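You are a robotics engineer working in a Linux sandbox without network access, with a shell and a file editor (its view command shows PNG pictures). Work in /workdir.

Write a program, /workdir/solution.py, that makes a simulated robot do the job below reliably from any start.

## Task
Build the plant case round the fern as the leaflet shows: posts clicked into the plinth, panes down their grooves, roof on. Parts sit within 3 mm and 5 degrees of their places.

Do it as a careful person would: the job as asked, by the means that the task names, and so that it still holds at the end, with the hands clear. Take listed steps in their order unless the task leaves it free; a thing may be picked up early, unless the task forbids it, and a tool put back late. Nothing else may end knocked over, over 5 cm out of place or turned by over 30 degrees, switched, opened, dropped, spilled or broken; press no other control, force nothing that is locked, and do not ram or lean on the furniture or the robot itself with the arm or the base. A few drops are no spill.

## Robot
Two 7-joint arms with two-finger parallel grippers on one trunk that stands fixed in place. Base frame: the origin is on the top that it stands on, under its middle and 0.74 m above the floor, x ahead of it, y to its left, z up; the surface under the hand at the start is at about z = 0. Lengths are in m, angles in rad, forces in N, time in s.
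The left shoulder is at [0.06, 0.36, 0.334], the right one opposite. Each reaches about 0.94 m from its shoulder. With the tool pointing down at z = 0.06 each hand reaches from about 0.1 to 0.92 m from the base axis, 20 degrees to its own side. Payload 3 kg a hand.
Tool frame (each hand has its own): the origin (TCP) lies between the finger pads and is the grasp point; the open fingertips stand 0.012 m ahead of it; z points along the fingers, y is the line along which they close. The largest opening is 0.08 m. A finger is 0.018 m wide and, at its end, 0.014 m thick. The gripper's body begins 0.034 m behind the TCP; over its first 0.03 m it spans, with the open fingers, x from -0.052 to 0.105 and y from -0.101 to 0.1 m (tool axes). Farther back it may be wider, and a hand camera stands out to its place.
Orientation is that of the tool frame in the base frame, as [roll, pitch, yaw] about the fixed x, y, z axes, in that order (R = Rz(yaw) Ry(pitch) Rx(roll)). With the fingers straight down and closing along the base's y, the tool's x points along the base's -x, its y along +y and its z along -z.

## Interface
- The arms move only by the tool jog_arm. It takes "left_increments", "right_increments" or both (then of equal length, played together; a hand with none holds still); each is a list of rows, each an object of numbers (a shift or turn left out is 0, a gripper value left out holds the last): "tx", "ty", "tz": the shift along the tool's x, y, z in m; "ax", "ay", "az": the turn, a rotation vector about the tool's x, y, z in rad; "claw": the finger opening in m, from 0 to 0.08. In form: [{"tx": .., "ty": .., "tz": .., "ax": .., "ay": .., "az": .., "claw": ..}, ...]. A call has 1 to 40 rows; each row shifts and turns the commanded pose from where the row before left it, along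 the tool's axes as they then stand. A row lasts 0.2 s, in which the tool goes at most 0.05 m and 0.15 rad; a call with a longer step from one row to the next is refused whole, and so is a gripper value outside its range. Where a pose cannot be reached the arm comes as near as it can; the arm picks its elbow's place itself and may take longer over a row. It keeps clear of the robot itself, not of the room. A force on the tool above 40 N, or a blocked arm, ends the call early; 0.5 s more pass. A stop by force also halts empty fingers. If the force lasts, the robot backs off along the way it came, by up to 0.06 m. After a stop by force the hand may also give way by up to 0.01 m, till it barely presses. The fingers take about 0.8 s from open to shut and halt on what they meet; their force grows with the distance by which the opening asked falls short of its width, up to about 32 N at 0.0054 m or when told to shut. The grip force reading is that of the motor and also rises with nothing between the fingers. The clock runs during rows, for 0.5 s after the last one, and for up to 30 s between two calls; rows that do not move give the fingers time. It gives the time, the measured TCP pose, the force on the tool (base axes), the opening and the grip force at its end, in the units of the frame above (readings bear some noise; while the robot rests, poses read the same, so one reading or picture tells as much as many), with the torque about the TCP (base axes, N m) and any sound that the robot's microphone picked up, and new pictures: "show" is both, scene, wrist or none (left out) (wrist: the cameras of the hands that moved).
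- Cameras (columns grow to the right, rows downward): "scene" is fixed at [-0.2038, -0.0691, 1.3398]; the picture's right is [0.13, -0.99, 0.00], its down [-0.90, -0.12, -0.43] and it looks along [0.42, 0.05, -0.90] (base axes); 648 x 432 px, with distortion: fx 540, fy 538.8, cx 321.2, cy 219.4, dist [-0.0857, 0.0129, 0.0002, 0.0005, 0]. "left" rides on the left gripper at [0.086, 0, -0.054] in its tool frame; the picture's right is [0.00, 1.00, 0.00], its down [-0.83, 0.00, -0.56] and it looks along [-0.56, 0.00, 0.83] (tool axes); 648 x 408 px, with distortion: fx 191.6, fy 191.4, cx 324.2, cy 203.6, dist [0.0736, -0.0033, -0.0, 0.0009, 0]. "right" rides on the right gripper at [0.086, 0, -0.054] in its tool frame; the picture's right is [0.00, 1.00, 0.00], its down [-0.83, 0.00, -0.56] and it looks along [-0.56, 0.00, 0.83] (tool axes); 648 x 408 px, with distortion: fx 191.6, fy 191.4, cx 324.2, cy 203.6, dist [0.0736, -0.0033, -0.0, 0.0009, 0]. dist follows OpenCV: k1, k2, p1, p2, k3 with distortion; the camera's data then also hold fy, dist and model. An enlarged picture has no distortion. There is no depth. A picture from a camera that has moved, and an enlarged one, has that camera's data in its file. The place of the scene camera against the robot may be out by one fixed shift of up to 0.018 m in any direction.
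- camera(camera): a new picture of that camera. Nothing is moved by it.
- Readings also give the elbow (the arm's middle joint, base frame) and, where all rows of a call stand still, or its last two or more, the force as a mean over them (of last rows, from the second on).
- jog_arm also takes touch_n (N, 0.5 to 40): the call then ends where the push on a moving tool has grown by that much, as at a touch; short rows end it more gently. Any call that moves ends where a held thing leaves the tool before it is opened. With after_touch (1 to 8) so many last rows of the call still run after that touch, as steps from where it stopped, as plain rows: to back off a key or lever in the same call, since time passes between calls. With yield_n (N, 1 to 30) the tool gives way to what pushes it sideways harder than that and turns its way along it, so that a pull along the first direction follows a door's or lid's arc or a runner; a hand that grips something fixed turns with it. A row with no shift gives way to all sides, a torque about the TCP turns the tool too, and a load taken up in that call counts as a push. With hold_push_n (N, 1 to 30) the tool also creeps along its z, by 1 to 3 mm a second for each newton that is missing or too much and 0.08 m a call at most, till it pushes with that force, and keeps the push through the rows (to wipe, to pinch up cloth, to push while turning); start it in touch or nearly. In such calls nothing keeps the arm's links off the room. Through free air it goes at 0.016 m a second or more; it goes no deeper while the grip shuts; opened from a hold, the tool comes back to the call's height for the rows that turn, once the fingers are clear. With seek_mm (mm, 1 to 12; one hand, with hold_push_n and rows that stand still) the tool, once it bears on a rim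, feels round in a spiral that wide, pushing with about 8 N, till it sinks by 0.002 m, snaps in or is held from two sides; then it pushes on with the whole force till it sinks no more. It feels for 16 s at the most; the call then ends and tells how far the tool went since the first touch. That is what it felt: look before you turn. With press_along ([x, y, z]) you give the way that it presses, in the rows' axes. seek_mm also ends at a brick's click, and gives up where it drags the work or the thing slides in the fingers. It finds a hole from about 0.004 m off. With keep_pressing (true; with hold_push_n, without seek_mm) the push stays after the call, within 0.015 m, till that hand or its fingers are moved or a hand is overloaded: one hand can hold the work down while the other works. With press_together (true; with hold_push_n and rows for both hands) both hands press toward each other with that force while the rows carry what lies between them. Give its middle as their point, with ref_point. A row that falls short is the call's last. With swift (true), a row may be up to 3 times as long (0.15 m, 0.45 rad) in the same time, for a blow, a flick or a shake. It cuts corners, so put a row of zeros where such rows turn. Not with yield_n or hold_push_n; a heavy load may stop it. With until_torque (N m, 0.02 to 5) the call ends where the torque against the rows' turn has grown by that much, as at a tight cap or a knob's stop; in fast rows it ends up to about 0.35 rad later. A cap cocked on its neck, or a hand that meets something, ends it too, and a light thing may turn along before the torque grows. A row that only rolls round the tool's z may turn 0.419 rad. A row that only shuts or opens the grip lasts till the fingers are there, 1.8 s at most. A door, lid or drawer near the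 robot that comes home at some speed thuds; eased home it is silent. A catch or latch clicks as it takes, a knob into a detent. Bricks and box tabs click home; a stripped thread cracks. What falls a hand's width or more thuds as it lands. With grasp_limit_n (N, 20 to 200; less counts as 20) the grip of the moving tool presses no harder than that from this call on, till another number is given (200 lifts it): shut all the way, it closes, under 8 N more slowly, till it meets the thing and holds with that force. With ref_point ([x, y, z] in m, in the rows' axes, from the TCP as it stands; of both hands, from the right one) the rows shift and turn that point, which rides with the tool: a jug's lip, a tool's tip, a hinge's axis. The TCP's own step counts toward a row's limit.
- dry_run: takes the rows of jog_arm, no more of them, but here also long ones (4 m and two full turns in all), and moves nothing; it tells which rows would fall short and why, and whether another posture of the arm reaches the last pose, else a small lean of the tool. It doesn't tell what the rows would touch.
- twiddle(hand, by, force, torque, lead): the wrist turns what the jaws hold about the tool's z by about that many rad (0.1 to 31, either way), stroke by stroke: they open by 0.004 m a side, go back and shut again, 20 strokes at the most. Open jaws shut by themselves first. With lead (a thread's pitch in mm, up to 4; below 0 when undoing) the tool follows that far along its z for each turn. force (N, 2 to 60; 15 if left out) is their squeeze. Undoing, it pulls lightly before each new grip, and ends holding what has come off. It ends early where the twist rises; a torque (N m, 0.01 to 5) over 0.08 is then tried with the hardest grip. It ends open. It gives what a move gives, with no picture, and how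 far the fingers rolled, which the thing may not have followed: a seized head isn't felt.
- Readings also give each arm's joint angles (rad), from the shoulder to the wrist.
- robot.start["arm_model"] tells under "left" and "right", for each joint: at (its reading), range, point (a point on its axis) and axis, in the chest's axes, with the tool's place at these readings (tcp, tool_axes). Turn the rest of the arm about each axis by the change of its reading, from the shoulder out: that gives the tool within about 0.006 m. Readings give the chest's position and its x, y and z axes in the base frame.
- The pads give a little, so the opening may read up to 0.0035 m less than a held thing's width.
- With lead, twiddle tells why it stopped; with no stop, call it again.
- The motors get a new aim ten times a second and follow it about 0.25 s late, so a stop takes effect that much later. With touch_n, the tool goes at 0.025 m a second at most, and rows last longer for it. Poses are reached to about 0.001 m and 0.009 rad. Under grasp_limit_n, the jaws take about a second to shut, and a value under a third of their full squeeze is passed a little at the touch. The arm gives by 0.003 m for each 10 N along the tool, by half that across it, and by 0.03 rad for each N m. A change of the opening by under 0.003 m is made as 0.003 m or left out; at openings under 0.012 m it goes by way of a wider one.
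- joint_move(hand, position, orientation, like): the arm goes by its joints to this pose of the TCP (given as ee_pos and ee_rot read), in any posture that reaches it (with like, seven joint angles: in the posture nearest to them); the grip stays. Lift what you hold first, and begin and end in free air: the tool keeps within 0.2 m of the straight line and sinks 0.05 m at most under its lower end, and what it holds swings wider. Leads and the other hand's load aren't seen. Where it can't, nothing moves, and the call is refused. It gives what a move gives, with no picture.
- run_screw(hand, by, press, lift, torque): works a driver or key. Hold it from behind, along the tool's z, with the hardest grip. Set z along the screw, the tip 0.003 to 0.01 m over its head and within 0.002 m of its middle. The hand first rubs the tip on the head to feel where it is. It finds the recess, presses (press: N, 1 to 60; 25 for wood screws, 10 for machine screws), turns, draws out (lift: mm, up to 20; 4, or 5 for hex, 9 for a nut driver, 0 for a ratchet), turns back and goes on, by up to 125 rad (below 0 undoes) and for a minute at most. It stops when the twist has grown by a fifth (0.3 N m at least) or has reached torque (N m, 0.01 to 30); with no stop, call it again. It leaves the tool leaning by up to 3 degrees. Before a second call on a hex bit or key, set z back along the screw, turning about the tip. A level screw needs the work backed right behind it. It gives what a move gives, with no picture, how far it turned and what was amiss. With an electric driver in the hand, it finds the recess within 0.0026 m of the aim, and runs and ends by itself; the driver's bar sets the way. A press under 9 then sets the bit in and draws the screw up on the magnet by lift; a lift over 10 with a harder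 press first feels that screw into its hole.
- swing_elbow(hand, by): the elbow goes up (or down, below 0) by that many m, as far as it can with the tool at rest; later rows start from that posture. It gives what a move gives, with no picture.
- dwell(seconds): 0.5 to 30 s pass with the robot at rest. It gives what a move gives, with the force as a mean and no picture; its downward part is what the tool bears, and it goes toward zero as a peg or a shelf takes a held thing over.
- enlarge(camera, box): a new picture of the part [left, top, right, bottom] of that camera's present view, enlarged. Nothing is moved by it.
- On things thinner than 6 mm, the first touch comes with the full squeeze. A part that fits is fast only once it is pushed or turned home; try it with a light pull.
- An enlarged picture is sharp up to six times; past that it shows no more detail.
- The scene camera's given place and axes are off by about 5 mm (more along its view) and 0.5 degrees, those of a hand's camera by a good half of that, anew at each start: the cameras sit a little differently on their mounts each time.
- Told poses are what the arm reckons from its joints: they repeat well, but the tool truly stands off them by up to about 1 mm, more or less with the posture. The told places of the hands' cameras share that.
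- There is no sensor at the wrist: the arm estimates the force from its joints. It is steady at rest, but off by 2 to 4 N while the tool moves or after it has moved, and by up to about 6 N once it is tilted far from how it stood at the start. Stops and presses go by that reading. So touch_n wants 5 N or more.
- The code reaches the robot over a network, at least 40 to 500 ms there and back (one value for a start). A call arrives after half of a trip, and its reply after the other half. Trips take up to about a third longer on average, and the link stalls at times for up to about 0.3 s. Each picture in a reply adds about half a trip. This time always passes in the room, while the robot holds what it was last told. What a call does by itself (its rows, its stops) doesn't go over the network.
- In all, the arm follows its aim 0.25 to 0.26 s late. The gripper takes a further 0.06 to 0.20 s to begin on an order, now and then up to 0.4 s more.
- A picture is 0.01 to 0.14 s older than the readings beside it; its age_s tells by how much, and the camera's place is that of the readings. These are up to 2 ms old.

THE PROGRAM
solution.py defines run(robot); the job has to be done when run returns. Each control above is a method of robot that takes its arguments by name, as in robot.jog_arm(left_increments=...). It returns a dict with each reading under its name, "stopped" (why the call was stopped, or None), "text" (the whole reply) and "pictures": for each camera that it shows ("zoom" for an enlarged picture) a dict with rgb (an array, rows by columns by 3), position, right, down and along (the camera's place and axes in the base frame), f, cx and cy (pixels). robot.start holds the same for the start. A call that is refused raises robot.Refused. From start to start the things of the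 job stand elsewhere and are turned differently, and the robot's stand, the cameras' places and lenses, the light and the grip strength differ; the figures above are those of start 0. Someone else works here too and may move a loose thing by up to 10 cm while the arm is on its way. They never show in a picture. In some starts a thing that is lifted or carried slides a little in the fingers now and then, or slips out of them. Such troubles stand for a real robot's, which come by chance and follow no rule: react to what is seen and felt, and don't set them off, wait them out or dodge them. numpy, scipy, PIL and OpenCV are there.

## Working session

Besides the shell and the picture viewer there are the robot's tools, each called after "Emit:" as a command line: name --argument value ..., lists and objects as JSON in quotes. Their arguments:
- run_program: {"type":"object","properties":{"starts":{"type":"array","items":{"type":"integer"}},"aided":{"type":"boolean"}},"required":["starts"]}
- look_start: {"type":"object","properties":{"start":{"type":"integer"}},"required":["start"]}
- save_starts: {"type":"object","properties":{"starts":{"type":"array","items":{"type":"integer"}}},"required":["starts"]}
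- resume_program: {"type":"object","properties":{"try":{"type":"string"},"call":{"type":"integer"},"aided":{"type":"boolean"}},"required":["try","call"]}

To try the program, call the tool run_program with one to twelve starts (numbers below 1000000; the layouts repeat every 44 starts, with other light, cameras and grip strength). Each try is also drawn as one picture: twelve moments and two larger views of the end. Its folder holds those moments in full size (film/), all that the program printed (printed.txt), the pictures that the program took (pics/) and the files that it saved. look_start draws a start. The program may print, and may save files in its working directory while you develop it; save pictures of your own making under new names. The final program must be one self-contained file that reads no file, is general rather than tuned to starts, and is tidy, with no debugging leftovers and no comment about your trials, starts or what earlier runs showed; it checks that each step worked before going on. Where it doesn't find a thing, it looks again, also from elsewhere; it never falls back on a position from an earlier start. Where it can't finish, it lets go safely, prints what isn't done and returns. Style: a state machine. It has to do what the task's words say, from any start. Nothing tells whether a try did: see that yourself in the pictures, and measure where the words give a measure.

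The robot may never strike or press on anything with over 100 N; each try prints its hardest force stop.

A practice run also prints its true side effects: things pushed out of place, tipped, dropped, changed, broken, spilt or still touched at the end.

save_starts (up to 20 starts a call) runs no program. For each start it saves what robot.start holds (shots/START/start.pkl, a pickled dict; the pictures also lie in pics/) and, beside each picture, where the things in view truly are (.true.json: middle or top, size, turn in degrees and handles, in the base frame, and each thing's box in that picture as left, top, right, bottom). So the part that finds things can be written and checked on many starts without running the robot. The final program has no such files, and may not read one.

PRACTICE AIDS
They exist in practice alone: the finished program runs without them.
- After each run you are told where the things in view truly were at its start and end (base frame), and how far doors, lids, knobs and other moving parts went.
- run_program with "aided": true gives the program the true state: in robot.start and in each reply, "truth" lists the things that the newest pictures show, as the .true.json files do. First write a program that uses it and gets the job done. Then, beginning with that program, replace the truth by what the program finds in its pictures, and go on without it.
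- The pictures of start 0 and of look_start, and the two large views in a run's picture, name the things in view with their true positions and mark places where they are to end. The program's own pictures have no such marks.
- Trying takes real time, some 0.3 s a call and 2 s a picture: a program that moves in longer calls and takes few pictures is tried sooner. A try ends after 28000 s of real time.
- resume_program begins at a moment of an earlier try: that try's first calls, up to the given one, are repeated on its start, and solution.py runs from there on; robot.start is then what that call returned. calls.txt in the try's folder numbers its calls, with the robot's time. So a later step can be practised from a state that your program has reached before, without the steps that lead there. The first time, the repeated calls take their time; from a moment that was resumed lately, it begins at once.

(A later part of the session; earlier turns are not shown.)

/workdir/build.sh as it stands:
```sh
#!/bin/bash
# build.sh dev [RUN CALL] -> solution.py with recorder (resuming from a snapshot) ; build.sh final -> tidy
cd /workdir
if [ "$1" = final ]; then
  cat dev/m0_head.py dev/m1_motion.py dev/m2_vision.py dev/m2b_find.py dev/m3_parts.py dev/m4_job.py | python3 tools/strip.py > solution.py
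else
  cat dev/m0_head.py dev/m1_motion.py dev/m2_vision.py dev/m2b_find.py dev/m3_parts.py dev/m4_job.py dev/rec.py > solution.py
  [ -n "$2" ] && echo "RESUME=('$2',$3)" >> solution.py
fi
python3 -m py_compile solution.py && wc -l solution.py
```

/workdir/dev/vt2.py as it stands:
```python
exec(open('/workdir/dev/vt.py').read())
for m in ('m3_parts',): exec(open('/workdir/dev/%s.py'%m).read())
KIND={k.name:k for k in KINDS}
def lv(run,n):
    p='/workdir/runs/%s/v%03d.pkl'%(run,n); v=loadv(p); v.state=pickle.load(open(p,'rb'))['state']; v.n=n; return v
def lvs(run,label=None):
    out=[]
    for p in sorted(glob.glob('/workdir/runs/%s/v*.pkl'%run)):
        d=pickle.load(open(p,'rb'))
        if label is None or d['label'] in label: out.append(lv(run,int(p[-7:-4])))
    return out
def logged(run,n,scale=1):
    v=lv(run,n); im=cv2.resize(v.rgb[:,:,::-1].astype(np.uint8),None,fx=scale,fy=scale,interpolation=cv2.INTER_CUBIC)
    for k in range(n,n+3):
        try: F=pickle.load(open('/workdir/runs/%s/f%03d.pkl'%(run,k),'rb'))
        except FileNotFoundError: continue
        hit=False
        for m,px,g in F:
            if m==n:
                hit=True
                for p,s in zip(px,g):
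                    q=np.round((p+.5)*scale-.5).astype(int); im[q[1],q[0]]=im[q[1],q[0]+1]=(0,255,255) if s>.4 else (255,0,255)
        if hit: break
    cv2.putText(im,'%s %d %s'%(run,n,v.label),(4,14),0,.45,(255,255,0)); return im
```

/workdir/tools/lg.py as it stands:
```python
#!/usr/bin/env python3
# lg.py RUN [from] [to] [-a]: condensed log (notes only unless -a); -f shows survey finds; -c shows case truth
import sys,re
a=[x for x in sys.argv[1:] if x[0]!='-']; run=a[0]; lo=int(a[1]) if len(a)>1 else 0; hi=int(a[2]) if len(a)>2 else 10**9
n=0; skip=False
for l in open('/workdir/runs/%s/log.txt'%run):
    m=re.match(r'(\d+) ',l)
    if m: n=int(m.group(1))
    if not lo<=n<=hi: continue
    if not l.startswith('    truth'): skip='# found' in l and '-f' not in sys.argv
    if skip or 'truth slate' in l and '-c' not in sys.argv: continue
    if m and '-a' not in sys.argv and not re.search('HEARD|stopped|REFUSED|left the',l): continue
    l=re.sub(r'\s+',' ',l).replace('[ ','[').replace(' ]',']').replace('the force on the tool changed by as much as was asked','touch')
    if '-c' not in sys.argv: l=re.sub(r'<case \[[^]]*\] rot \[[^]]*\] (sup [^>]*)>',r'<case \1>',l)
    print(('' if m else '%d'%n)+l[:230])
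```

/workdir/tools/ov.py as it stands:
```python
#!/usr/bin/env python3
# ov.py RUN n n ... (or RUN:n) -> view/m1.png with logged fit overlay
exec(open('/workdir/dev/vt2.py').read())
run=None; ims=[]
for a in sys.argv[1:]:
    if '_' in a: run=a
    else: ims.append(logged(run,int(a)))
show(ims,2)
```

```bash
cd /workdir && python3 tools/lg.py 027_start0 129 190 -a | cut -c1-200 | grep -v "^[0-9]* survey"
```

```text
129 # case <case sup 0.37/73> 0.6855 
129 # case <case sup 0.37/73> 0.6856 
129 # peg 2.6564 0.5480 
129 # peg 1.2948 0.0230 
129 # peg 2.6605 0.0281 
129 # peg 2.0529 0.1551 
129 # peg 2.7173 0.1803 
129 # peg 0.7195 0.0000 
129 # peg 0.8333 0.2765 
129 # peg 1.1338 0.0911 
129 # peg 2.0575 0.0539 
129 # peg 2.3607 0.0491 
129 # peg 0.6667 0.0105 
129 # peg 1.1667 0.0733 
129 # peg 0.8333 0.0549 
129 # peg 1.9921 0.0311 
129 # peg 2.7731 0.0166 
129 # peg 2.2791 0.1593 
129 # peg 1.4818 0.1384 
129 # peg 1.1044 0.1883 
129 # peg 2.3333 0.0649 
129 # peg 1.6667 0.0841 
129 # plan post right 5.4531 [-5. 0. 80.] rot [-0. 90. 0.] 
130 approach jog right t 269.8 [0.3299, -0.0599, 0.3401] [-3.14, -0.266, 3.14] F [0.2, 0.0, -0.4] o 0.04 {'e': '-0.1 0.1 0.1'} 
131 approach joi right t 272.3 [0.4175, 0.1444, 0.0894] [-3.139, 0.0, -2.99] F [-1.2, -1.8, -0.6] o 0.04 {'e': '0.3 -0.2 0.1'} 
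132 sight enlarge {'camera': 'right', 'box': [105, 24, 529, 291]} 
132 # peg 5.8156 0.4453 
132 # peg 1.6667 0.0019 
132 # sight <post [340.3 132.3 17.9] rot [-8.43 90. 0.] sup 0.48/0> 
132 truth corner post [0.413, 0.143, 0.018] yaw 81.0 tilt 90 mine-true [1.5 0.3 -0.1] yaw 0.0 tilt 90.0 
133 sight jog right t 273.9 [0.4193, 0.1439, 0.0928] [-3.139, 0.0, -2.99] F [-1.1, -1.1, -0.7] o 0.04 {'touch_n': 10, 'e': '-0.1 -0.2 -0.1'} 
134 take jog right t 277.6 [0.4192, 0.1437, 0.0226] [-3.139, 0.0, -2.99] F [0.1, -0.6, 0.5] o 0.04 {'touch_n': 8, 'e': '-0.2 -0.4 -0.3'} 
135 take jog right t 279.2 [0.4192, 0.1436, 0.0224] [-3.14, 0.0, -2.998] F [-0.2, -0.7, 0.5] o 0.0174 {'e': '-0.2 -0.5 -0.5'} 
136 take jog right t 280.8 [0.4191, 0.1438, 0.0729] [-3.14, 0.0, -2.998] F [-0.5, -0.2, -0.2] o 0.0174 {'e': '-0.3 -0.3 0.0'} 
136 # plan post left 10.8665 [-7.8 0. 126.] rot [180. 45. 180.] 
137 lay_aside joi right t 288.4 [0.4374, 0.1899, 0.2322] [-2.435, 0.016, -1.258] F [-0.3, -0.4, -0.3] o 0.0174 {'e': '-0.7 0.4 0.3'} 
138 lay_aside joint_move REFUSED it found no way there; nothing moved {'position': array([0.24, -0.13, 0.14]), 'like': array([1.93, 0.18, -1.15, 2.55, -2.8 , -0.52, -1.86])} from [1.07 0.33 -0.09 2.03
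138 lay_aside joint_move REFUSED it found no way there; nothing moved {'position': array([0.34, 0.1 , 0.17]), 'like': array([1.5 , 0.25, -0.62, 2.29, -1.96, -0.05, -0.89])} from [1.07 0.33 -0.09 2.03 
138 lay_aside joi right t 291.3 [0.3963, 0.1631, 0.207] [-2.529, -0.478, -0.447] F [0.0, -0.5, 0.4] o 0.0174 {'e': '-0.8 -0.4 -0.5'} 
139 lay_aside joi right t 293.5 [0.3415, 0.1, 0.1725] [-3.061, -0.626, 0.639] F [-0.7, -0.2, -0.9] o 0.0174 {'e': '-0.3 -0.1 -0.6'} 
140 lay_aside joi right t 297.1 [0.2438, -0.1332, 0.1412] [3.117, -0.004, 2.354] F [-0.2, 0.0, 0.2] o 0.0174 {'e': '-0.0 -0.1 -0.4'} 
141 lay_aside joi right t 299.0 [0.1729, -0.1531, 0.0642] [-3.14, -0.002, 2.356] F [-1.2, 0.5, -1.4] o 0.0174 {'e': '-0.6 0.4 0.2'} 
142 lay_aside jog right t 301.0 [0.173, -0.1537, 0.0344] [-3.141, 0.0, 2.356] F [-0.4, 0.2, -0.7] o 0.0174 {'touch_n': 10, 'e': '-0.5 -0.2 0.4'} 
143 lay_aside jog right t 303.2 [0.1728, -0.1536, 0.0158] [-3.14, -0.002, 2.356] F [-0.6, -0.5, -1.2] o 0.0174 {'touch_n': 5, 'e': '-0.7 -0.1 14.2'} stopped in row 7 (right hand): touch 
144 lay_aside jog right t 304.6 [0.1729, -0.1536, 0.0158] [-3.14, -0.002, 2.356] F [-0.4, -0.4, -1.1] o 0.0405 {'e': '-0.6 -0.1 0.0'} 
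145 lay_aside jog right t 306.2 [0.1738, -0.1541, 0.0866] [-3.14, -0.006, 2.354] F [-1.6, 0.3, -1.0] o 0.0405 {'e': '0.3 -0.6 0.8'} 
145 # plan post left 10.5453 [-7.8 0. 126.] rot [180. 45. 180.] 
146 approach jog left t 308.9 [0.392, 0.3603, 0.7932] [-3.136, 0.644, -3.14] F [1.2, 0.1, 1.1] o 0.0396 {'e': '-0.1 0.1 0.7'} 
147 approach joi right t 310.7 [0.2977, -0.0393, 0.173] [2.843, -0.304, 1.874] F [-1.6, 1.0, -0.2] o 0.0405 {'e': '0.4 0.5 -0.0'} 
148 approach joi right t 312.3 [0.4527, -0.0178, 0.3318] [2.693, -0.74, 1.436] F [-1.8, 0.3, 0.9] o 0.0405 {'e': '0.0 -0.5 -0.3'} 
149 approach joi right t 314.8 [0.6254, -0.2938, 0.6925] [-1.918, -0.284, -1.751] F [1.9, -2.9, -0.8] o 0.0405 {'e': '-0.2 -0.3 0.1'} 
150 approach joi right t 317.4 [0.3917, -0.3594, 0.7928] [3.141, 0.642, 3.141] F [0.0, -1.3, 0.4] o 0.0405 {'e': '-0.7 0.3 0.3'} 
151 approach joi left t 320.5 [0.518, 0.0124, 0.4735] [-3.124, -0.064, 2.733] F [0.2, -0.4, 1.9] o 0.0396 {'e': '-0.1 0.3 -0.1'} 
152 approach joi left t 323.5 [0.2055, -0.1855, 0.0891] [3.142, -0.784, 2.353] F [3.0, -0.6, -1.2] o 0.0396 {'e': '0.2 0.6 0.4'} 
153 sight enlarge {'camera': 'left', 'box': [123, 104, 522, 355]} 
153 # peg 2.5000 0.4449 
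153 # peg 3.8333 0.0063 
153 # sight <post [115.2 -96.3 10.] rot [44.95 90. 0.] sup 0.64/0> 
153 truth corner post [0.169, -0.149, 0.009] yaw 135.0 tilt 90 mine-true [-0.7 -0.3 1.] yaw -0.0 tilt 90.0 
154 sight jog left t 325.2 [0.2056, -0.1856, 0.088] [3.142, -0.783, 2.355] F [2.8, -1.2, -1.5] o 0.0396 {'touch_n': 10, 'e': '1.2 -0.3 0.1'} 
155 take jog left t 328.8 [0.2048, -0.1848, 0.0177] [-3.142, -0.785, 2.354] F [1.1, -2.9, 1.0] o 0.0396 {'touch_n': 8, 'e': '0.4 0.5 -0.2'} 
156 take jog left t 330.2 [0.205, -0.1848, 0.0178] [-3.142, -0.784, 2.355] F [1.1, -2.9, 1.2] o 0.0179 {'e': '0.6 0.5 -0.1'} 
157 take jog left t 332.5 [0.2041, -0.1853, 0.0672] [-3.142, -0.784, 2.355] F [0.4, -0.7, -1.4] o 0.0179 {'e': '-0.3 0.0 -0.7'} 
158 carry_over joi left t 336.2 [0.2588, -0.1118, 0.2749] [-2.41, 0.329, 1.663] F [2.2, -1.3, -0.3] o 0.0179 {'e': '0.1 -0.2 -0.3'} 
159 carry_over joi left t 338.3 [0.4264, 0.0151, 0.3024] [3.14, 0.783, 1.421] F [1.0, -0.7, 1.9] o 0.0179 {'e': '-0.0 -0.2 -0.6'} 
160 carry_over camera {'camera': 'left'} 
160 # both <case sup 0.52/9> <post held [81. -1.1 96.7] rot [179.54 -43.53 -179.99] sup 0.58/16> 
160 truth corner post [0.425, 0.007, 0.252] yaw 81.0 tilt 0 mine-true [-0.3 -0.8 -0.3] yaw -98.5 tilt 1.4 
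161 line_up jog left t 344.7 [0.4245, 0.0139, 0.1818] [3.136, 0.766, 1.424] F [1.4, -1.6, 1.9] o 0.0179 {'touch_n': 12, 'e': '-0.4 -0.1 -0.3'} 
162 line_up jog left t 347.5 [0.4251, 0.0142, 0.1537] [3.134, 0.766, 1.424] F [2.2, -2.4, 2.4] o 0.0179 {'touch_n': 10, 'e': '-0.2 -0.2 -0.3'} 
163 line_up camera {'camera': 'left'} 
164 line_up enlarge {'camera': 'left', 'box': [264, 13, 381, 87]} 
164 # both <case sup 0.59/32> <post held [82.3 -1.2 95.8] rot [179.49 -44.26 180.] sup 0.53/35> 
164 truth corner post [0.424, 0.007, 0.102] yaw 82.0 tilt 1 mine-true [-0.3 -0.2 0.6] yaw -98.1 tilt 0.4 
165 enter jog left t 349.8 [0.4251, 0.0134, 0.1534] [3.137, 0.765, 1.415] F [1.4, -2.0, 2.5] o 0.0179 {'touch_n': 12, 'e': '-0.6 0.2 -0.3'} 
166 enter jog left t 350.8 [0.4262, 0.0124, 0.1521] [3.137, 0.765, 1.415] F [2.0, -2.2, 1.6] o 0.0179 {'touch_n': 10, 'e': '-0.3 -0.2 -0.8'} 
167 enter jog left t 351.8 [0.4262, 0.0124, 0.1521] [3.137, 0.765, 1.415] F [2.0, -2.2, 1.6] o 0.0179 {'e': '-0.6 -0.4 -0.8'} 
168 enter jog left t 352.9 [0.4262, 0.0124, 0.1521] [3.137, 0.765, 1.415] F [2.0, -2.2, 1.6] o 0.0179 {'e': '-0.8 -0.6 -0.8'} 
169 enter jog left t 353.9 [0.4274, 0.0127, 0.152] [3.137, 0.765, 1.415] F [1.8, -2.2, 1.2] o 0.0179 {'e': '0.1 -0.5 -0.9'} 
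169 # hover <post held [82.3 -1.2 95.8] rot [179.49 -44.26 180.] sup 0.53/35> [0.9199 0.0986 -0.9381] 
169 truth corner post [0.426, 0.005, 0.101] yaw 81.0 tilt 1 mine-true [-0.1 0.3 -0.1] yaw -98.7 tilt 0.5 
170 enter jog left t 355.8 [0.427, 0.0129, 0.1465] [3.136, 0.77, 1.416] F [1.2, -1.1, 2.2] o 0.0179 {'touch_n': 6, 'e': '-0.3 -0.3 6.6'} stopped in row 6 (left hand): touch 
170 # entered 0.0024 
171 back_out jog left t 358.5 [0.4264, 0.0135, 0.154] [3.124, 0.766, 1.409] F [1.2, -1.2, 1.5] o 0.0179 {'touch_n': 6, 'e': '-0.9 0.3 -0.5'} 
172 back_out jog left t 361.1 [0.4267, 0.0134, 0.1578] [3.124, 0.766, 1.409] F [2.0, -0.4, 0.5] o 0.0179 {'touch_n': 6, 'e': '-0.6 0.2 -0.7'} 
173 line_up jog left t 362.1 [0.4257, 0.0134, 0.1576] [3.133, 0.777, 1.413] F [1.8, -0.4, 0.5] o 0.0179 {'touch_n': 12, 'e': '-0.6 -0.5 -0.1'} 
174 line_up jog left t 363.1 [0.4257, 0.0144, 0.1543] [3.135, 0.777, 1.415] F [1.2, -1.6, 1.7] o 0.0179 {'touch_n': 10, 'e': '-0.7 0.2 -0.5'} 
175 line_up camera {'camera': 'left'} 
176 line_up enlarge {'camera': 'left', 'box': [262, 11, 383, 87]} 
176 # both <case sup 0.57/33> <post held [81.5 -0.6 96.6] rot [179.64 -43.75 -179.99] sup 0.56/35> 
176 truth corner post [0.425, 0.006, 0.103] yaw 81.0 tilt 1 mine-true [-0.5 -0.1 0.3] yaw -98.7 tilt 0.8 
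177 enter jog left t 365.6 [0.4248, 0.0132, 0.1542] [3.128, 0.761, 1.416] F [1.4, -0.6, 0.8] o 0.0179 {'touch_n': 12, 'e': '-0.7 -0.4 -0.2'} 
178 enter jog left t 366.6 [0.4249, 0.0131, 0.1526] [3.128, 0.761, 1.417] F [1.2, -0.8, 0.7] o 0.0179 {'touch_n': 10, 'e': '-0.4 -0.4 -0.4'} 
179 enter jog left t 367.6 [0.4248, 0.0131, 0.1525] [3.128, 0.761, 1.417] F [1.3, -0.9, 0.8] o 0.0179 {'e': '-0.8 -0.9 -0.5'} 
180 enter jog left t 368.6 [0.4259, 0.0143, 0.1526] [3.128, 0.761, 1.417] F [1.3, -1.7, 0.2] o 0.0179 {'e': '-0.2 -0.1 -0.4'} 
181 enter jog left t 369.6 [0.4249, 0.013, 0.1523] [3.128, 0.761, 1.417] F [2.1, -2.0, 0.0] o 0.0179 {'e': '-0.6 -0.7 -0.7'} 
181 # hover <post held [81.5 -0.6 96.6] rot [179.64 -43.75 -179.99] sup 0.56/35> [-0.3692 -0.5454 -0.6582] 
181 truth corner post [0.424, 0.006, 0.101] yaw 82.0 tilt 1 mine-true [0.2 -0.8 0.1] yaw -98.3 tilt 0.3 
182 enter jog left t 371.8 [0.425, 0.0131, 0.139] [3.128, 0.761, 1.417] F [2.7, -2.8, 1.3] o 0.0179 {'touch_n': 6, 'e': '-0.5 -0.6 -0.6'} 
182 # entered 0.0100 
183 click jog left t 374.1 [0.4265, 0.0141, 0.1335] [3.135, 0.766, 1.421] F [4.4, 0.7, -1.4] o 0.0179 {'touch_n': 18, 'e': '1.0 0.4 9.9'} stopped in row 7 (left hand): touch HEARD snap 
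184 release jog left t 375.4 [0.4257, 0.0129, 0.1345] [3.135, 0.766, 1.421] F [2.9, -0.6, 1.1] o 0.0399 {'e': '0.2 -0.8 1.0'} 
185 release jog left t 377.0 [0.4247, 0.0137, 0.2042] [3.135, 0.765, 1.422] F [0.3, -2.1, 2.3] o 0.0399 {'e': '-0.8 0.0 0.7'} 
186 check enlarge {'camera': 'left', 'box': [0, 0, 377, 237]} 
187 check enlarge {'camera': 'left', 'box': [152, 0, 497, 217]} 
187 # check <case sup 0.60/48> <post [424.2 4.7 8.3] rot [-0.25 -0.1 -98.4] sup 0.67/44> [0.8 0. 0.5] rot [-0.15 -0.14 0.11] 
187 truth corner post [0.425, 0.006, 0.082] yaw 82.0 tilt 0 mine-true [-0.4 -1.2 1.3] yaw -98.4 tilt 0.3 
187!! enough 
187!! t 377.0 calls 187 cpu 25 MB 375 
```

```bash
cd /workdir && sed -i "/TRACE('peg'/d" dev/m3_parts.py && ./build.sh dev && echo "DROP='post'; UNTIL=-1; MOST_TROUBLES=7" >> solution.py
```

```text
1900 solution.py
```

Emit:
run_program --starts '[15,17,18,19,21,22,23,25,27,29]' --aided true

```text
start 15: the program ran to its end; ended at 279 s after 167 calls; force stops 0; side effects: none; picture: runs/028_start15/film.png
truly, at the start (base frame, m): slate plinth middle [0.32, -0.063, 0.015], turned 2.0 degrees; potted button fern middle [0.237, -0.273, 0.06], turned -17.0 degrees; long pane middle [0.488, -0.375, 0.075], turned -90.0 degrees; short pane middle [0.323, -0.375, 0.075], turned -90.0 degrees; short pane middle [0.378, -0.375, 0.075], turned -90.0 degrees; long pane middle [0.433, -0.375, 0.075], turned -90.0 degrees; hipped roof middle [0.403, 0.231, 0.047], turned -94.0 degrees; corner post middle [0.245, 0.346, 0.087], turned -94.0 degrees; corner post middle [0.241, 0.276, 0.087], turned -94.0 degrees; corner post middle [0.236, 0.206, 0.087], turned -94.0 degrees; corner post middle [0.232, 0.136, 0.087], turned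 -94.0 degrees; case leaflet middle [0.64, -0.07, 0.133], turned -90.0 degrees; potted snake plant middle [0.653, 0.485, 0.289], turned 90.0 degrees; right case parts board middle [0.37, -0.375, 0.019], turned -90.0 degrees; left case parts board middle [0.343, 0.234, 0.014], turned -94.0 degrees
truly, at the end (base frame, m): slate plinth middle [0.32, -0.063, 0.015], turned 2.0 degrees; potted button fern middle [0.32, -0.064, 0.073], turned -60.0 degrees; long pane middle [0.488, -0.375, 0.075], turned -90.0 degrees; short pane middle [0.323, -0.375, 0.075], turned -90.0 degrees; short pane middle [0.378, -0.375, 0.075], turned -90.0 degrees; long pane middle [0.433, -0.375, 0.075], turned -90.0 degrees; hipped roof middle [0.35, 0.223, 0.047], turned -94.0 degrees; corner post middle [0.194, 0.34, 0.087], turned -94.0 degrees; corner post middle [0.189, 0.271, 0.087], turned -94.0 degrees; corner post middle [0.184, 0.201, 0.087], turned -94.0 degrees; corner post middle [0.401, -0.121, 0.082], turned 2.0 degrees; case leaflet middle [0.64, -0.07, 0.133], turned -90.0 degrees; right case parts board middle [0.37, -0.375, 0.019], turned -90.0 degrees; left case parts board middle [0.291, 0.228, 0.014], turned -94.0 degrees
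truly, parts that move: brown carton right top flap turns from 90 (shut) to 0 (open) degrees: -0 at the start, -0 to -0 on the way, -0 at the end; brown carton back top flap turns from 90 (shut) to 0 (open) degrees: 0 at the start, 0 to 0 on the way, 0 at the end
{'kind': 'post', 'nth': 0, 'frac': 0.5641404143236901}
carry_over: dropped by the test
the post has to be taken in another way
enough
t 278.6 calls 164 cpu 48 MB 408

start 17: the program ran to its end; ended at 329 s after 161 calls; force stops 0; side effects: none; picture: runs/028_start17/film.png
truly, at the start (base frame, m): slate plinth middle [0.278, 0.028, 0.015], turned -128.0 degrees; potted button fern middle [0.187, -0.2, 0.06], turned 68.0 degrees; long pane middle [0.438, -0.275, 0.075], turned -90.0 degrees; short pane middle [0.273, -0.275, 0.075], turned -90.0 degrees; short pane middle [0.328, -0.275, 0.075], turned -90.0 degrees; long pane middle [0.383, -0.275, 0.075], turned -90.0 degrees; hipped roof middle [0.343, 0.386, 0.047], turned -11.0 degrees; corner post middle [0.214, 0.449, 0.087], turned -91.0 degrees; corner post middle [0.212, 0.379, 0.087], turned -91.0 degrees; corner post middle [0.21, 0.309, 0.087], turned -91.0 degrees; corner post middle [0.209, 0.239, 0.087], turned -91.0 degrees; case leaflet middle [0.595, 0.023, 0.133], turned -91.0 degrees; potted snake plant middle [0.603, 0.585, 0.289], turned 90.0 degrees; left case parts board middle [0.316, 0.341, 0.014], turned -91.0 degrees; right case parts board middle [0.32, -0.275, 0.019], turned -90.0 degrees; yellow cloth middle [0.398, 0.648, 0.025], its own corners [[0.466, 0.712, 0.001], [0.411, 0.628, 0.001], [0.316, 0.516, 0.001], [0.359, 0.741, 0.004]], 25% lying open
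truly, at the end (base frame, m): slate plinth middle [0.278, 0.028, 0.015], turned -128.0 degrees; potted button fern middle [0.279, 0.027, 0.073], turned 27.0 degrees; long pane middle [0.438, -0.275, 0.075], turned -90.0 degrees; short pane middle [0.273, -0.275, 0.075], turned -90.0 degrees; short pane middle [0.328, -0.275, 0.075], turned -90.0 degrees; long pane middle [0.383, -0.275, 0.075], turned -90.0 degrees; hipped roof middle [0.343, 0.386, 0.047], turned -11.0 degrees; corner post middle [0.214, 0.449, 0.087], turned -91.0 degrees; corner post middle [0.212, 0.379, 0.087], turned -91.0 degrees; corner post middle [0.21, 0.309, 0.087], turned -91.0 degrees; corner post middle [0.276, -0.072, 0.082], turned -128.0 degrees; right case parts board middle [0.32, -0.275, 0.019], turned -90.0 degrees; case leaflet middle [0.595, 0.023, 0.133], turned -91.0 degrees
{'kind': 'post', 'nth': 0, 'frac': 0.6014551718424941}
carry_over: dropped by the test
take: the post did not come up
enough
t 327.9 calls 161 cpu 55 MB 423

start 18: the program ran to its end; ended at 206 s after 126 calls; force stops 0; side effects: none; picture: runs/028_start18/film.png
truly, at the start (base frame, m): slate plinth middle [0.317, -0.016, 0.015], turned -180.0 degrees; potted button fern middle [0.174, -0.261, 0.051], turned -163.0 degrees; long pane middle [0.488, -0.325, 0.075], turned -90.0 degrees; short pane middle [0.323, -0.325, 0.075], turned -90.0 degrees; short pane middle [0.378, -0.325, 0.075], turned -90.0 degrees; long pane middle [0.433, -0.325, 0.075], turned -90.0 degrees; hipped roof middle [0.378, 0.257, 0.047], turned 173.0 degrees; corner post middle [0.246, 0.383, 0.087], turned -92.0 degrees; corner post middle [0.243, 0.314, 0.087], turned -92.0 degrees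; corner post middle [0.241, 0.244, 0.087], turned -92.0 degrees; corner post middle [0.238, 0.174, 0.087], turned -92.0 degrees; potted snake plant middle [0.653, 0.535, 0.289], turned 90.0 degrees; right case parts board middle [0.37, -0.325, 0.019], turned -90.0 degrees; case leaflet middle [0.64, -0.02, 0.133], turned -90.0 degrees; left case parts board middle [0.347, 0.275, 0.014], turned -92.0 degrees; yellow cloth middle [0.448, 0.598, 0.025], its own corners [[0.516, 0.662, 0.001], [0.461, 0.578, 0.001], [0.366, 0.466, 0.001], [0.409, 0.691, 0.004]], 25% lying open
truly, at the end (base frame, m): slate plinth middle [0.317, -0.016, 0.015], turned -180.0 degrees; potted button fern middle [0.316, -0.016, 0.073], turned 138.0 degrees; long pane middle [0.488, -0.325, 0.075], turned -90.0 degrees; short pane middle [0.323, -0.325, 0.075], turned -90.0 degrees; short pane middle [0.378, -0.325, 0.075], turned -90.0 degrees; long pane middle [0.433, -0.325, 0.075], turned -90.0 degrees; hipped roof middle [0.378, 0.257, 0.047], turned 173.0 degrees; corner post middle [0.246, 0.383, 0.087], turned -92.0 degrees; corner post middle [0.243, 0.314, 0.087], turned -92.0 degrees; corner post middle [0.396, 0.045, 0.082], turned -180.0 degrees; corner post middle [0.238, 0.048, 0.031], turned 40.0 degrees; case leaflet middle [0.64, -0.02, 0.133], turned -90.0 degrees; left case parts board middle [0.347, 0.275, 0.014], turned -92.0 degrees; right case parts board middle [0.37, -0.325, 0.019], turned -90.0 degrees
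{'kind': 'post', 'nth': 0, 'frac': 0.22760678622228403}
carry_over: dropped by the test
enough
t 205.9 calls 126 cpu 37 MB 414

start 19: the program ran to its end; ended at 355 s after 150 calls; force stops 0; side effects: none; picture: runs/028_start19/film.png
truly, at the start (base frame, m): slate plinth middle [0.407, -0.105, 0.015], turned -160.0 degrees; potted button fern middle [0.251, -0.149, 0.027], turned -179.0 degrees; long pane middle [0.489, -0.375, 0.075], turned -90.0 degrees; short pane middle [0.324, -0.375, 0.075], turned -90.0 degrees; short pane middle [0.379, -0.375, 0.075], turned -90.0 degrees; long pane middle [0.434, -0.375, 0.075], turned -90.0 degrees; hipped roof middle [0.408, 0.19, 0.047], turned 105.0 degrees; corner post middle [0.228, 0.333, 0.087], turned -83.0 degrees; corner post middle [0.236, 0.264, 0.087], turned -83.0 degrees; corner post middle [0.245, 0.194, 0.087], turned -83.0 degrees; corner post middle [0.254, 0.125, 0.087], turned -83.0 degrees; case leaflet middle [0.646, -0.063, 0.133], turned -90.0 degrees; right case parts board middle [0.37, -0.375, 0.019], turned -90.0 degrees; potted snake plant middle [0.652, 0.485, 0.289], turned 90.0 degrees; left case parts board middle [0.345, 0.242, 0.014], turned -83.0 degrees
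truly, at the end (base frame, m): slate plinth middle [0.407, -0.105, 0.015], turned -160.0 degrees; potted button fern middle [0.407, -0.105, 0.073], turned 54.0 degrees; long pane middle [0.489, -0.375, 0.075], turned -90.0 degrees; short pane middle [0.324, -0.375, 0.075], turned -90.0 degrees; short pane middle [0.379, -0.375, 0.075], turned -90.0 degrees; long pane middle [0.434, -0.375, 0.075], turned -90.0 degrees; hipped roof middle [0.408, 0.19, 0.047], turned 105.0 degrees; corner post middle [0.228, 0.333, 0.087], turned -83.0 degrees; corner post middle [0.236, 0.264, 0.087], turned -83.0 degrees; corner post middle [0.245, 0.194, 0.087], turned -83.0 degrees; corner post middle [0.14, -0.149, 0.009], turned -1.0 degrees
{'kind': 'post', 'nth': 0, 'frac': 0.49747170442808414}
carry_over: dropped by the test
the post has to be taken in another way
the post has to be taken in another way
the post has to be taken in another way
the post has to be taken in another way
carry_over: the case is not where it was seen
carry_over: the case is not where it was seen
not done: post, post, post, post, long pane, long pane, short pane, short pane, roof
t 354.5 calls 150 cpu 137 MB 415

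start 21: the program ran to its end; ended at 565 s after 243 calls; force stops 0; side effects: none; picture: runs/028_start21/film.png
truly, at the start (base frame, m): slate plinth middle [0.382, 0.017, 0.015], turned -36.0 degrees; potted button fern middle [0.121, -0.125, 0.051], turned -82.0 degrees; long pane middle [0.488, -0.275, 0.075], turned -90.0 degrees; short pane middle [0.323, -0.275, 0.075], turned -90.0 degrees; short pane middle [0.378, -0.275, 0.075], turned -90.0 degrees; long pane middle [0.433, -0.275, 0.075], turned -90.0 degrees; hipped roof middle [0.409, 0.266, 0.047], turned 81.0 degrees; corner post middle [0.243, 0.441, 0.087], turned -87.0 degrees; corner post middle [0.246, 0.371, 0.087], turned -87.0 degrees; corner post middle [0.25, 0.302, 0.087], turned -87.0 degrees; corner post middle [0.253, 0.232, 0.087], turned -87.0 degrees; case leaflet middle [0.647, 0.031, 0.133], turned -89.0 degrees; left case parts board middle [0.353, 0.341, 0.014], turned -87.0 degrees; potted snake plant middle [0.653, 0.585, 0.289], turned 90.0 degrees
truly, at the end (base frame, m): slate plinth middle [0.382, 0.017, 0.015], turned -36.0 degrees; potted button fern middle [0.381, 0.016, 0.073], turned -44.0 degrees; long pane middle [0.488, -0.275, 0.075], turned -90.0 degrees; short pane middle [0.323, -0.275, 0.075], turned -90.0 degrees; short pane middle [0.378, -0.275, 0.075], turned -90.0 degrees; long pane middle [0.433, -0.275, 0.075], turned -90.0 degrees; hipped roof middle [0.406, 0.378, 0.047], turned 98.0 degrees; corner post middle [0.243, 0.441, 0.087], turned -87.0 degrees; corner post middle [0.246, 0.372, 0.087], turned -87.0 degrees; corner post middle [0.25, 0.302, 0.087], turned -87.0 degrees; corner post middle [0.197, -0.093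, 0.009], turned 135.0 degrees
{'kind': 'post', 'nth': 0, 'frac': 0.23209981999795565}
carry_over: dropped by the test
lay_aside: there is no place to put the post down
approach: the left arm was stopped on its way
approach: the left arm was stopped on its way
approach: the left arm was stopped on its way
approach: the left arm was stopped on its way
approach: the left arm was stopped on its way
not done: post, post, post, post, long pane, long pane, short pane, short pane, roof
t 565.1 calls 233 cpu 137 MB 407

start 22: the program ran to its end; ended at 371 s after 142 calls; force stops 0; side effects: none; picture: runs/028_start22/film.png
truly, at the start (base frame, m): slate plinth middle [0.413, 0.018, 0.015], turned 71.0 degrees; potted button fern middle [0.073, -0.192, 0.051], turned -162.0 degrees; long pane middle [0.488, -0.275, 0.075], turned -90.0 degrees; short pane middle [0.323, -0.275, 0.075], turned -90.0 degrees; short pane middle [0.378, -0.275, 0.075], turned -90.0 degrees; long pane middle [0.433, -0.275, 0.075], turned -90.0 degrees; hipped roof middle [0.44, 0.383, 0.047], turned 62.0 degrees; corner post middle [0.262, 0.435, 0.087], turned -91.0 degrees; corner post middle [0.261, 0.365, 0.087], turned -91.0 degrees; corner post middle [0.26, 0.295, 0.087], turned -91.0 degrees; corner post middle [0.258, 0.225, 0.087], turned -91.0 degrees; case leaflet middle [0.64, 0.03, 0.133], turned -90.0 degrees; left case parts board middle [0.365, 0.328, 0.014], turned -91.0 degrees; potted snake plant middle [0.653, 0.585, 0.289], turned 90.0 degrees; yellow cloth middle [0.448, 0.648, 0.025], its own corners [[0.516, 0.712, 0.001], [0.461, 0.628, 0.001], [0.366, 0.516, 0.001], [0.409, 0.741, 0.004]], 25% lying open; right case parts board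 middle [0.37, -0.275, 0.019], turned -90.0 degrees
truly, at the end (base frame, m): slate plinth middle [0.413, 0.018, 0.015], turned 71.0 degrees; potted button fern middle [0.414, 0.018, 0.073], turned -120.0 degrees; long pane middle [0.488, -0.275, 0.075], turned -90.0 degrees; short pane middle [0.323, -0.275, 0.075], turned -90.0 degrees; short pane middle [0.378, -0.275, 0.075], turned -90.0 degrees; long pane middle [0.433, -0.275, 0.075], turned -90.0 degrees; hipped roof middle [0.44, 0.383, 0.047], turned 62.0 degrees; corner post middle [0.262, 0.435, 0.087], turned -91.0 degrees; corner post middle [0.261, 0.365, 0.087], turned -91.0 degrees; corner post middle [0.26, 0.295, 0.087], turned -91.0 degrees; corner post middle [0.258, 0.225, 0.087], turned -91.0 degrees
{'kind': 'post', 'nth': 1, 'frac': 0.6865886195723239}
carry_over: the case is not where it was seen
carry_over: the case is not where it was seen
carry_over: the case is not where it was seen
carry_over: the case is not where it was seen
carry_over: the case is not where it was seen
carry_over: the case is not where it was seen
carry_over: the case is not where it was seen
not done: fern, post, post, post, post, long pane, long pane, short pane, short pane, roof
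t 371.1 calls 142 cpu 29 MB 381

start 23: the program ran to its end; ended at 439 s after 207 calls; force stops 0; side effects: none; picture: runs/028_start23/film.png
truly, at the start (base frame, m): slate plinth middle [0.313, -0.075, 0.015], turned 79.0 degrees; potted button fern middle [0.25, -0.239, 0.06], turned 70.0 degrees; long pane middle [0.488, -0.375, 0.075], turned -90.0 degrees; short pane middle [0.323, -0.375, 0.075], turned -90.0 degrees; short pane middle [0.378, -0.375, 0.075], turned -90.0 degrees; long pane middle [0.433, -0.375, 0.075], turned -90.0 degrees; hipped roof middle [0.47, 0.277, 0.047], turned 79.0 degrees; corner post middle [0.241, 0.342, 0.087], turned -91.0 degrees; corner post middle [0.239, 0.272, 0.087], turned -91.0 degrees; corner post middle [0.237, 0.202, 0.087], turned -91.0 degrees; corner post middle [0.236, 0.132, 0.087], turned -91.0 degrees; case leaflet middle [0.643, -0.059, 0.133], turned -89.0 degrees; left case parts board middle [0.343, 0.234, 0.014], turned -91.0 degrees; potted snake plant middle [0.653, 0.485, 0.289], turned 90.0 degrees; right case parts board middle [0.37, -0.375, 0.019], turned -90.0 degrees
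truly, at the end (base frame, m): slate plinth middle [0.313, -0.076, 0.015], turned 79.0 degrees; potted button fern middle [0.312, -0.076, 0.073], turned 167.0 degrees; long pane middle [0.488, -0.375, 0.075], turned -90.0 degrees; short pane middle [0.323, -0.375, 0.075], turned -90.0 degrees; short pane middle [0.378, -0.375, 0.075], turned -90.0 degrees; long pane middle [0.433, -0.375, 0.075], turned -90.0 degrees; hipped roof middle [0.472, 0.281, 0.047], turned 78.0 degrees; corner post middle [0.241, 0.342, 0.087], turned -91.0 degrees; corner post middle [0.239, 0.272, 0.087], turned -91.0 degrees; corner post middle [0.368, 0.124, 0.018], turned 170.0 degrees; corner post middle [0.357, -0.165, 0.082], turned -101.0 degrees
{'kind': 'post', 'nth': 1, 'frac': 0.6265519692178203}
carry_over: the right arm was stopped on its way
carry_over: dropped by the test
the post has to be taken in another way
the post has to be taken in another way
take: the post did not come up
the post has to be taken in another way
sight: the post has to be taken in another way
not done: post, post, post, long pane, long pane, short pane, short pane, roof
t 439.3 calls 207 cpu 81 MB 424

start 25: the program ran to its end; ended at 333 s after 199 calls; force stops 0; side effects: none; picture: runs/028_start25/film.png
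truly, at the start (base frame, m): slate plinth middle [0.345, -0.087, 0.015], turned -159.0 degrees; potted button fern middle [0.163, -0.246, 0.051], turned -141.0 degrees; long pane middle [0.489, -0.375, 0.075], turned -90.0 degrees; short pane middle [0.324, -0.375, 0.075], turned -90.0 degrees; short pane middle [0.379, -0.375, 0.075], turned -90.0 degrees; long pane middle [0.434, -0.375, 0.075], turned -90.0 degrees; hipped roof middle [0.371, 0.334, 0.047], turned -3.0 degrees; corner post middle [0.243, 0.35, 0.087], turned -92.0 degrees; corner post middle [0.241, 0.28, 0.087], turned -92.0 degrees; corner post middle [0.238, 0.21, 0.087], turned -92.0 degrees; corner post middle [0.236, 0.14, 0.087], turned -92.0 degrees; case leaflet middle [0.647, -0.055, 0.133], turned -90.0 degrees; potted snake plant middle [0.652, 0.485, 0.289], turned 90.0 degrees; right case parts board middle [0.37, -0.375, 0.019], turned -90.0 degrees; left case parts board middle [0.344, 0.241, 0.014], turned -92.0 degrees
truly, at the end (base frame, m): slate plinth middle [0.345, -0.087, 0.015], turned -159.0 degrees; potted button fern middle [0.345, -0.088, 0.073], turned 164.0 degrees; long pane middle [0.489, -0.375, 0.075], turned -90.0 degrees; short pane middle [0.324, -0.375, 0.075], turned -90.0 degrees; short pane middle [0.379, -0.375, 0.075], turned -90.0 degrees; long pane middle [0.434, -0.375, 0.075], turned -90.0 degrees; hipped roof middle [0.371, 0.334, 0.047], turned -3.0 degrees; corner post middle [0.243, 0.35, 0.087], turned -92.0 degrees; corner post middle [0.241, 0.28, 0.087], turned -92.0 degrees; corner post middle [0.238, 0.21, 0.087], turned -92.0 degrees; corner post middle [0.35, 0.179, 0.018], turned -135.0 degrees
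{'kind': 'post', 'nth': 0, 'frac': 0.6497345039283344}
carry_over: dropped by the test
the post has to be taken in another way
carry_over: the case is not where it was seen
carry_over: the case is not where it was seen
carry_over: the case is not where it was seen
carry_over: the case is not where it was seen
carry_over: the case is not where it was seen
not done: post, post, post, post, long pane, long pane, short pane, short pane, roof
t 333.2 calls 199 cpu 55 MB 409

start 27: the program ran to its end; ended at 1049 s after 640 calls; force stops 0; side effects: none; picture: runs/028_start27/film.png
truly, at the start (base frame, m): slate plinth middle [0.299, 0.029, 0.015], turned -58.0 degrees; potted button fern middle [0.247, -0.223, 0.06], turned 146.0 degrees; long pane middle [0.488, -0.275, 0.075], turned -90.0 degrees; short pane middle [0.323, -0.275, 0.075], turned -90.0 degrees; short pane middle [0.378, -0.275, 0.075], turned -90.0 degrees; long pane middle [0.433, -0.275, 0.075], turned -90.0 degrees; hipped roof middle [0.47, 0.366, 0.047], turned -17.0 degrees; corner post middle [0.253, 0.448, 0.087], turned -95.0 degrees; corner post middle [0.248, 0.378, 0.087], turned -95.0 degrees; corner post middle [0.242, 0.309, 0.087], turned -95.0 degrees; corner post middle [0.237, 0.239, 0.087], turned -95.0 degrees; case leaflet middle [0.64, 0.03, 0.133], turned -90.0 degrees; potted snake plant middle [0.653, 0.585, 0.289], turned 90.0 degrees; right case parts board middle [0.37, -0.275, 0.019], turned -90.0 degrees; left case parts board middle [0.35, 0.335, 0.014], turned -95.0 degrees; yellow cloth middle [0.448, 0.648, 0.025], its own corners [[0.516, 0.712, 0.001], [0.461, 0.628, 0.001], [0.366, 0.516, 0.001], [0.409, 0.741, 0.004]], 25% lying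 open
truly, at the end (base frame, m): slate plinth middle [0.299, 0.029, 0.015], turned -58.0 degrees; potted button fern middle [0.3, 0.029, 0.073], turned 73.0 degrees; long pane middle [0.488, -0.275, 0.075], turned -90.0 degrees; short pane middle [0.323, -0.275, 0.075], turned -90.0 degrees; short pane middle [0.378, -0.275, 0.075], turned -90.0 degrees; long pane middle [0.433, -0.275, 0.075], turned -90.0 degrees; hipped roof middle [0.47, 0.366, 0.047], turned -17.0 degrees; corner post middle [0.253, 0.448, 0.087], turned -95.0 degrees; corner post middle [0.248, 0.378, 0.087], turned -95.0 degrees; corner post middle [0.242, 0.309, 0.087], turned -95.0 degrees; corner post middle [0.392, -0.007, 0.082], turned 34.0 degrees; case leaflet middle [0.64, 0.03, 0.133], turned -90.0 degrees; right case parts board middle [0.37, -0.275, 0.019], turned -90.0 degrees; left case parts board middle [0.35, 0.335, 0.014], turned -95.0 degrees
{'kind': 'post', 'nth': 0, 'frac': 0.4567266814678854}
carry_over: dropped by the test
back_out: the post does not go in
back_out: the post does not go in
back_out: the post does not go in
back_out: the post does not go in
enough
t 1047.5 calls 640 cpu 84 MB 415

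start 29: the program ran to its end; ended at 237 s after 103 calls; force stops 0; side effects: none; picture: runs/028_start29/film.png
truly, at the start (base frame, m): slate plinth middle [0.418, 0.094, 0.015], turned 178.0 degrees; potted button fern middle [0.157, -0.082, 0.051], turned -164.0 degrees; long pane middle [0.489, -0.225, 0.075], turned -90.0 degrees; short pane middle [0.324, -0.225, 0.075], turned -90.0 degrees; short pane middle [0.379, -0.225, 0.075], turned -90.0 degrees; long pane middle [0.434, -0.225, 0.075], turned -90.0 degrees; hipped roof middle [0.395, 0.413, 0.047], turned 35.0 degrees; corner post middle [0.255, 0.499, 0.087], turned -92.0 degrees; corner post middle [0.252, 0.429, 0.087], turned -92.0 degrees; corner post middle [0.249, 0.359, 0.087], turned -92.0 degrees; corner post middle [0.246, 0.289, 0.087], turned -92.0 degrees; case leaflet middle [0.64, 0.08, 0.133], turned -90.0 degrees; left case parts board middle [0.355, 0.389, 0.014], turned -92.0 degrees; right case parts board middle [0.37, -0.225, 0.019], turned -90.0 degrees; potted snake plant middle [0.652, 0.635, 0.289], turned 90.0 degrees
truly, at the end (base frame, m): slate plinth middle [0.418, 0.094, 0.015], turned 178.0 degrees; potted button fern middle [0.418, 0.093, 0.073], turned -106.0 degrees; long pane middle [0.489, -0.225, 0.075], turned -90.0 degrees; short pane middle [0.324, -0.225, 0.075], turned -90.0 degrees; short pane middle [0.379, -0.225, 0.075], turned -90.0 degrees; long pane middle [0.434, -0.225, 0.075], turned -90.0 degrees; hipped roof middle [0.395, 0.413, 0.047], turned 35.0 degrees; corner post middle [0.263, 0.48, 0.036], turned -80.0 degrees; corner post middle [0.252, 0.429, 0.087], turned -92.0 degrees; corner post middle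 [0.249, 0.359, 0.087], turned -92.0 degrees; corner post middle [0.246, 0.289, 0.087], turned -92.0 degrees
truly, parts that move: brown carton right top flap turns from 90 (shut) to 0 (open) degrees: -0 at the start, -0 to -0 on the way, -0 at the end
{'kind': 'post', 'nth': 0, 'frac': 0.4467641323247199}
carry_over: dropped by the test
the post has to be taken in another way
approach: no arm can take the post
survey: the left arm has no free way
survey: the left arm has no free way
survey: the left arm has no free way
survey: the left arm has no free way
not done: post, post, post, post, long pane, long pane, short pane, short pane, roof
t 236.7 calls 103 cpu 76 MB 419
```

```bash
cd /workdir; python3 tools/lg.py 028_start22 25 60 | cut -c1-200 | head -30; for r in 19 25; do grep -n "both" -A2 runs/028_start$r/log.txt | grep both | tail -4| cut -c1-200; done; grep -B1 "# both" runs/028_start22/log.txt | head -2;  grep -B1 "# both" runs/028_start19/log.txt | tail -2; grep -B1 "# both" runs/028_start25/log.txt | tail -2
```

```text
31 # calibrated left <case sup 0.63/106> [-2.4 -0.7 -2.] rot [0.24 -0.27 -0.13] 
31 # plan fern right 3.9405 [0. 0. 42.] rot [180. -65. 180.] 
38 # sight <fern [73.3 -191.2 -0.8] rot [-0.05 -0.05 30.] sup 0.76/0> 
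38 truth potted button fern [0.073, -0.192, 0.051] yaw -162.0 tilt 0 mine-true [0.3 0.8 -1.3] yaw 30.0 tilt 0.1 
45 # both <case sup 0.16/5> <fern held [-38.1 0. 17.7] rot [180. 65. 180.] sup 0.37/5> 
45 truth potted button fern [0.413, 0.016, 0.123] yaw -120.0 tilt 1 mine-true [0.6 1.2 -1.1] yaw 70.6 tilt 0.3 
45!! carry_over: the case is not where it was seen 
55 # case <case sup 0.40/40> 0.8038 
55 # case <case sup 0.40/40> 0.8038 
60 # both <case sup 0.14/5> <fern held [-38.1 0. 17.7] rot [180. 65. -180.] sup 0.19/6> 
60 truth potted button fern [0.413, 0.017, 0.123] yaw -121.0 tilt 0 mine-true [0.7 0.9 -0.9] yaw 70.7 tilt 0.2 
60!! carry_over: the case is not where it was seen 
139:  # both <case [ 405.7 -104.     0.6] rot [ 0.    0.01 20.65] sup 0.49/4> <fern held [-38.1  -0.   17.8] rot [-180.   65. -180.] sup 0.67/2>
145:  # both <case [ 406.  -104.4    1. ] rot [ 0.02 -0.01 20.5 ] sup 0.61/13> <fern held [-38.1  -0.   17.8] rot [-180.   65. -180.] sup 0.70/2>
324:  # both <case [ 408.1 -104.1    0. ] rot [ 0.    0.   20.47] sup 0.00/0> <post held [81.6 -0.4 96.2] rot [179.9  -43.86 179.97] sup 0.58/16>
348:  # both <case [ 408.4 -104.9    0. ] rot [ 0.    0.   20.64] sup 0.00/0> <post held [81.7 -0.5 96.2] rot [ 179.82  -43.91 -180.  ] sup 0.55/16>
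334:  # both <case [345.8 -87.7   0. ] rot [ 0.    0.   20.83] sup 0.00/0> <post held [82.   0.6 96.1] rot [-179.75  -44.06 -179.98] sup 0.60/16>
358:  # both <case [345.3 -87.8   0. ] rot [ 0.    0.   20.71] sup 0.00/0> <post held [81.8  0.3 96.2] rot [-179.84  -43.98 -179.98] sup 0.63/16>
382:  # both <case [344.9 -87.9   0. ] rot [ 0.   0.  20.9] sup 0.00/0> <post held [81.8  0.2 96.2] rot [-179.9   -43.98 -179.98] sup 0.61/16>
406:  # both <case [345.4 -87.8   0. ] rot [ 0.    0.   20.87] sup 0.00/0> <post held [81.8  0.3 96.2] rot [-179.87  -43.94 -179.98] sup 0.60/16>
45 carry_over enlarge {'camera': 'right', 'box': [105, 137, 535, 408]} 
  # both <case [415.1  18.2  -0.2] rot [-0.    0.01 70.56] sup 0.16/5> <fern held [-38.1   0.   17.7] rot [180.  65. 180.] sup 0.37/5>
141 carry_over camera {'camera': 'left'} 
  # both <case [ 408.4 -104.9    0. ] rot [ 0.    0.   20.64] sup 0.00/0> <post held [81.7 -0.5 96.2] rot [ 179.82  -43.91 -180.  ] sup 0.55/16>
189 carry_over camera {'camera': 'left'} 
  # both <case [345.4 -87.8   0. ] rot [ 0.    0.   20.87] sup 0.00/0> <post held [81.8  0.3 96.2] rot [-179.87  -43.94 -179.98] sup 0.60/16>
```

```bash
cd /workdir && python3 tools/ov.py 028_start22 45 60 028_start19 141 028_start25 189
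```

```text
(no output)
```

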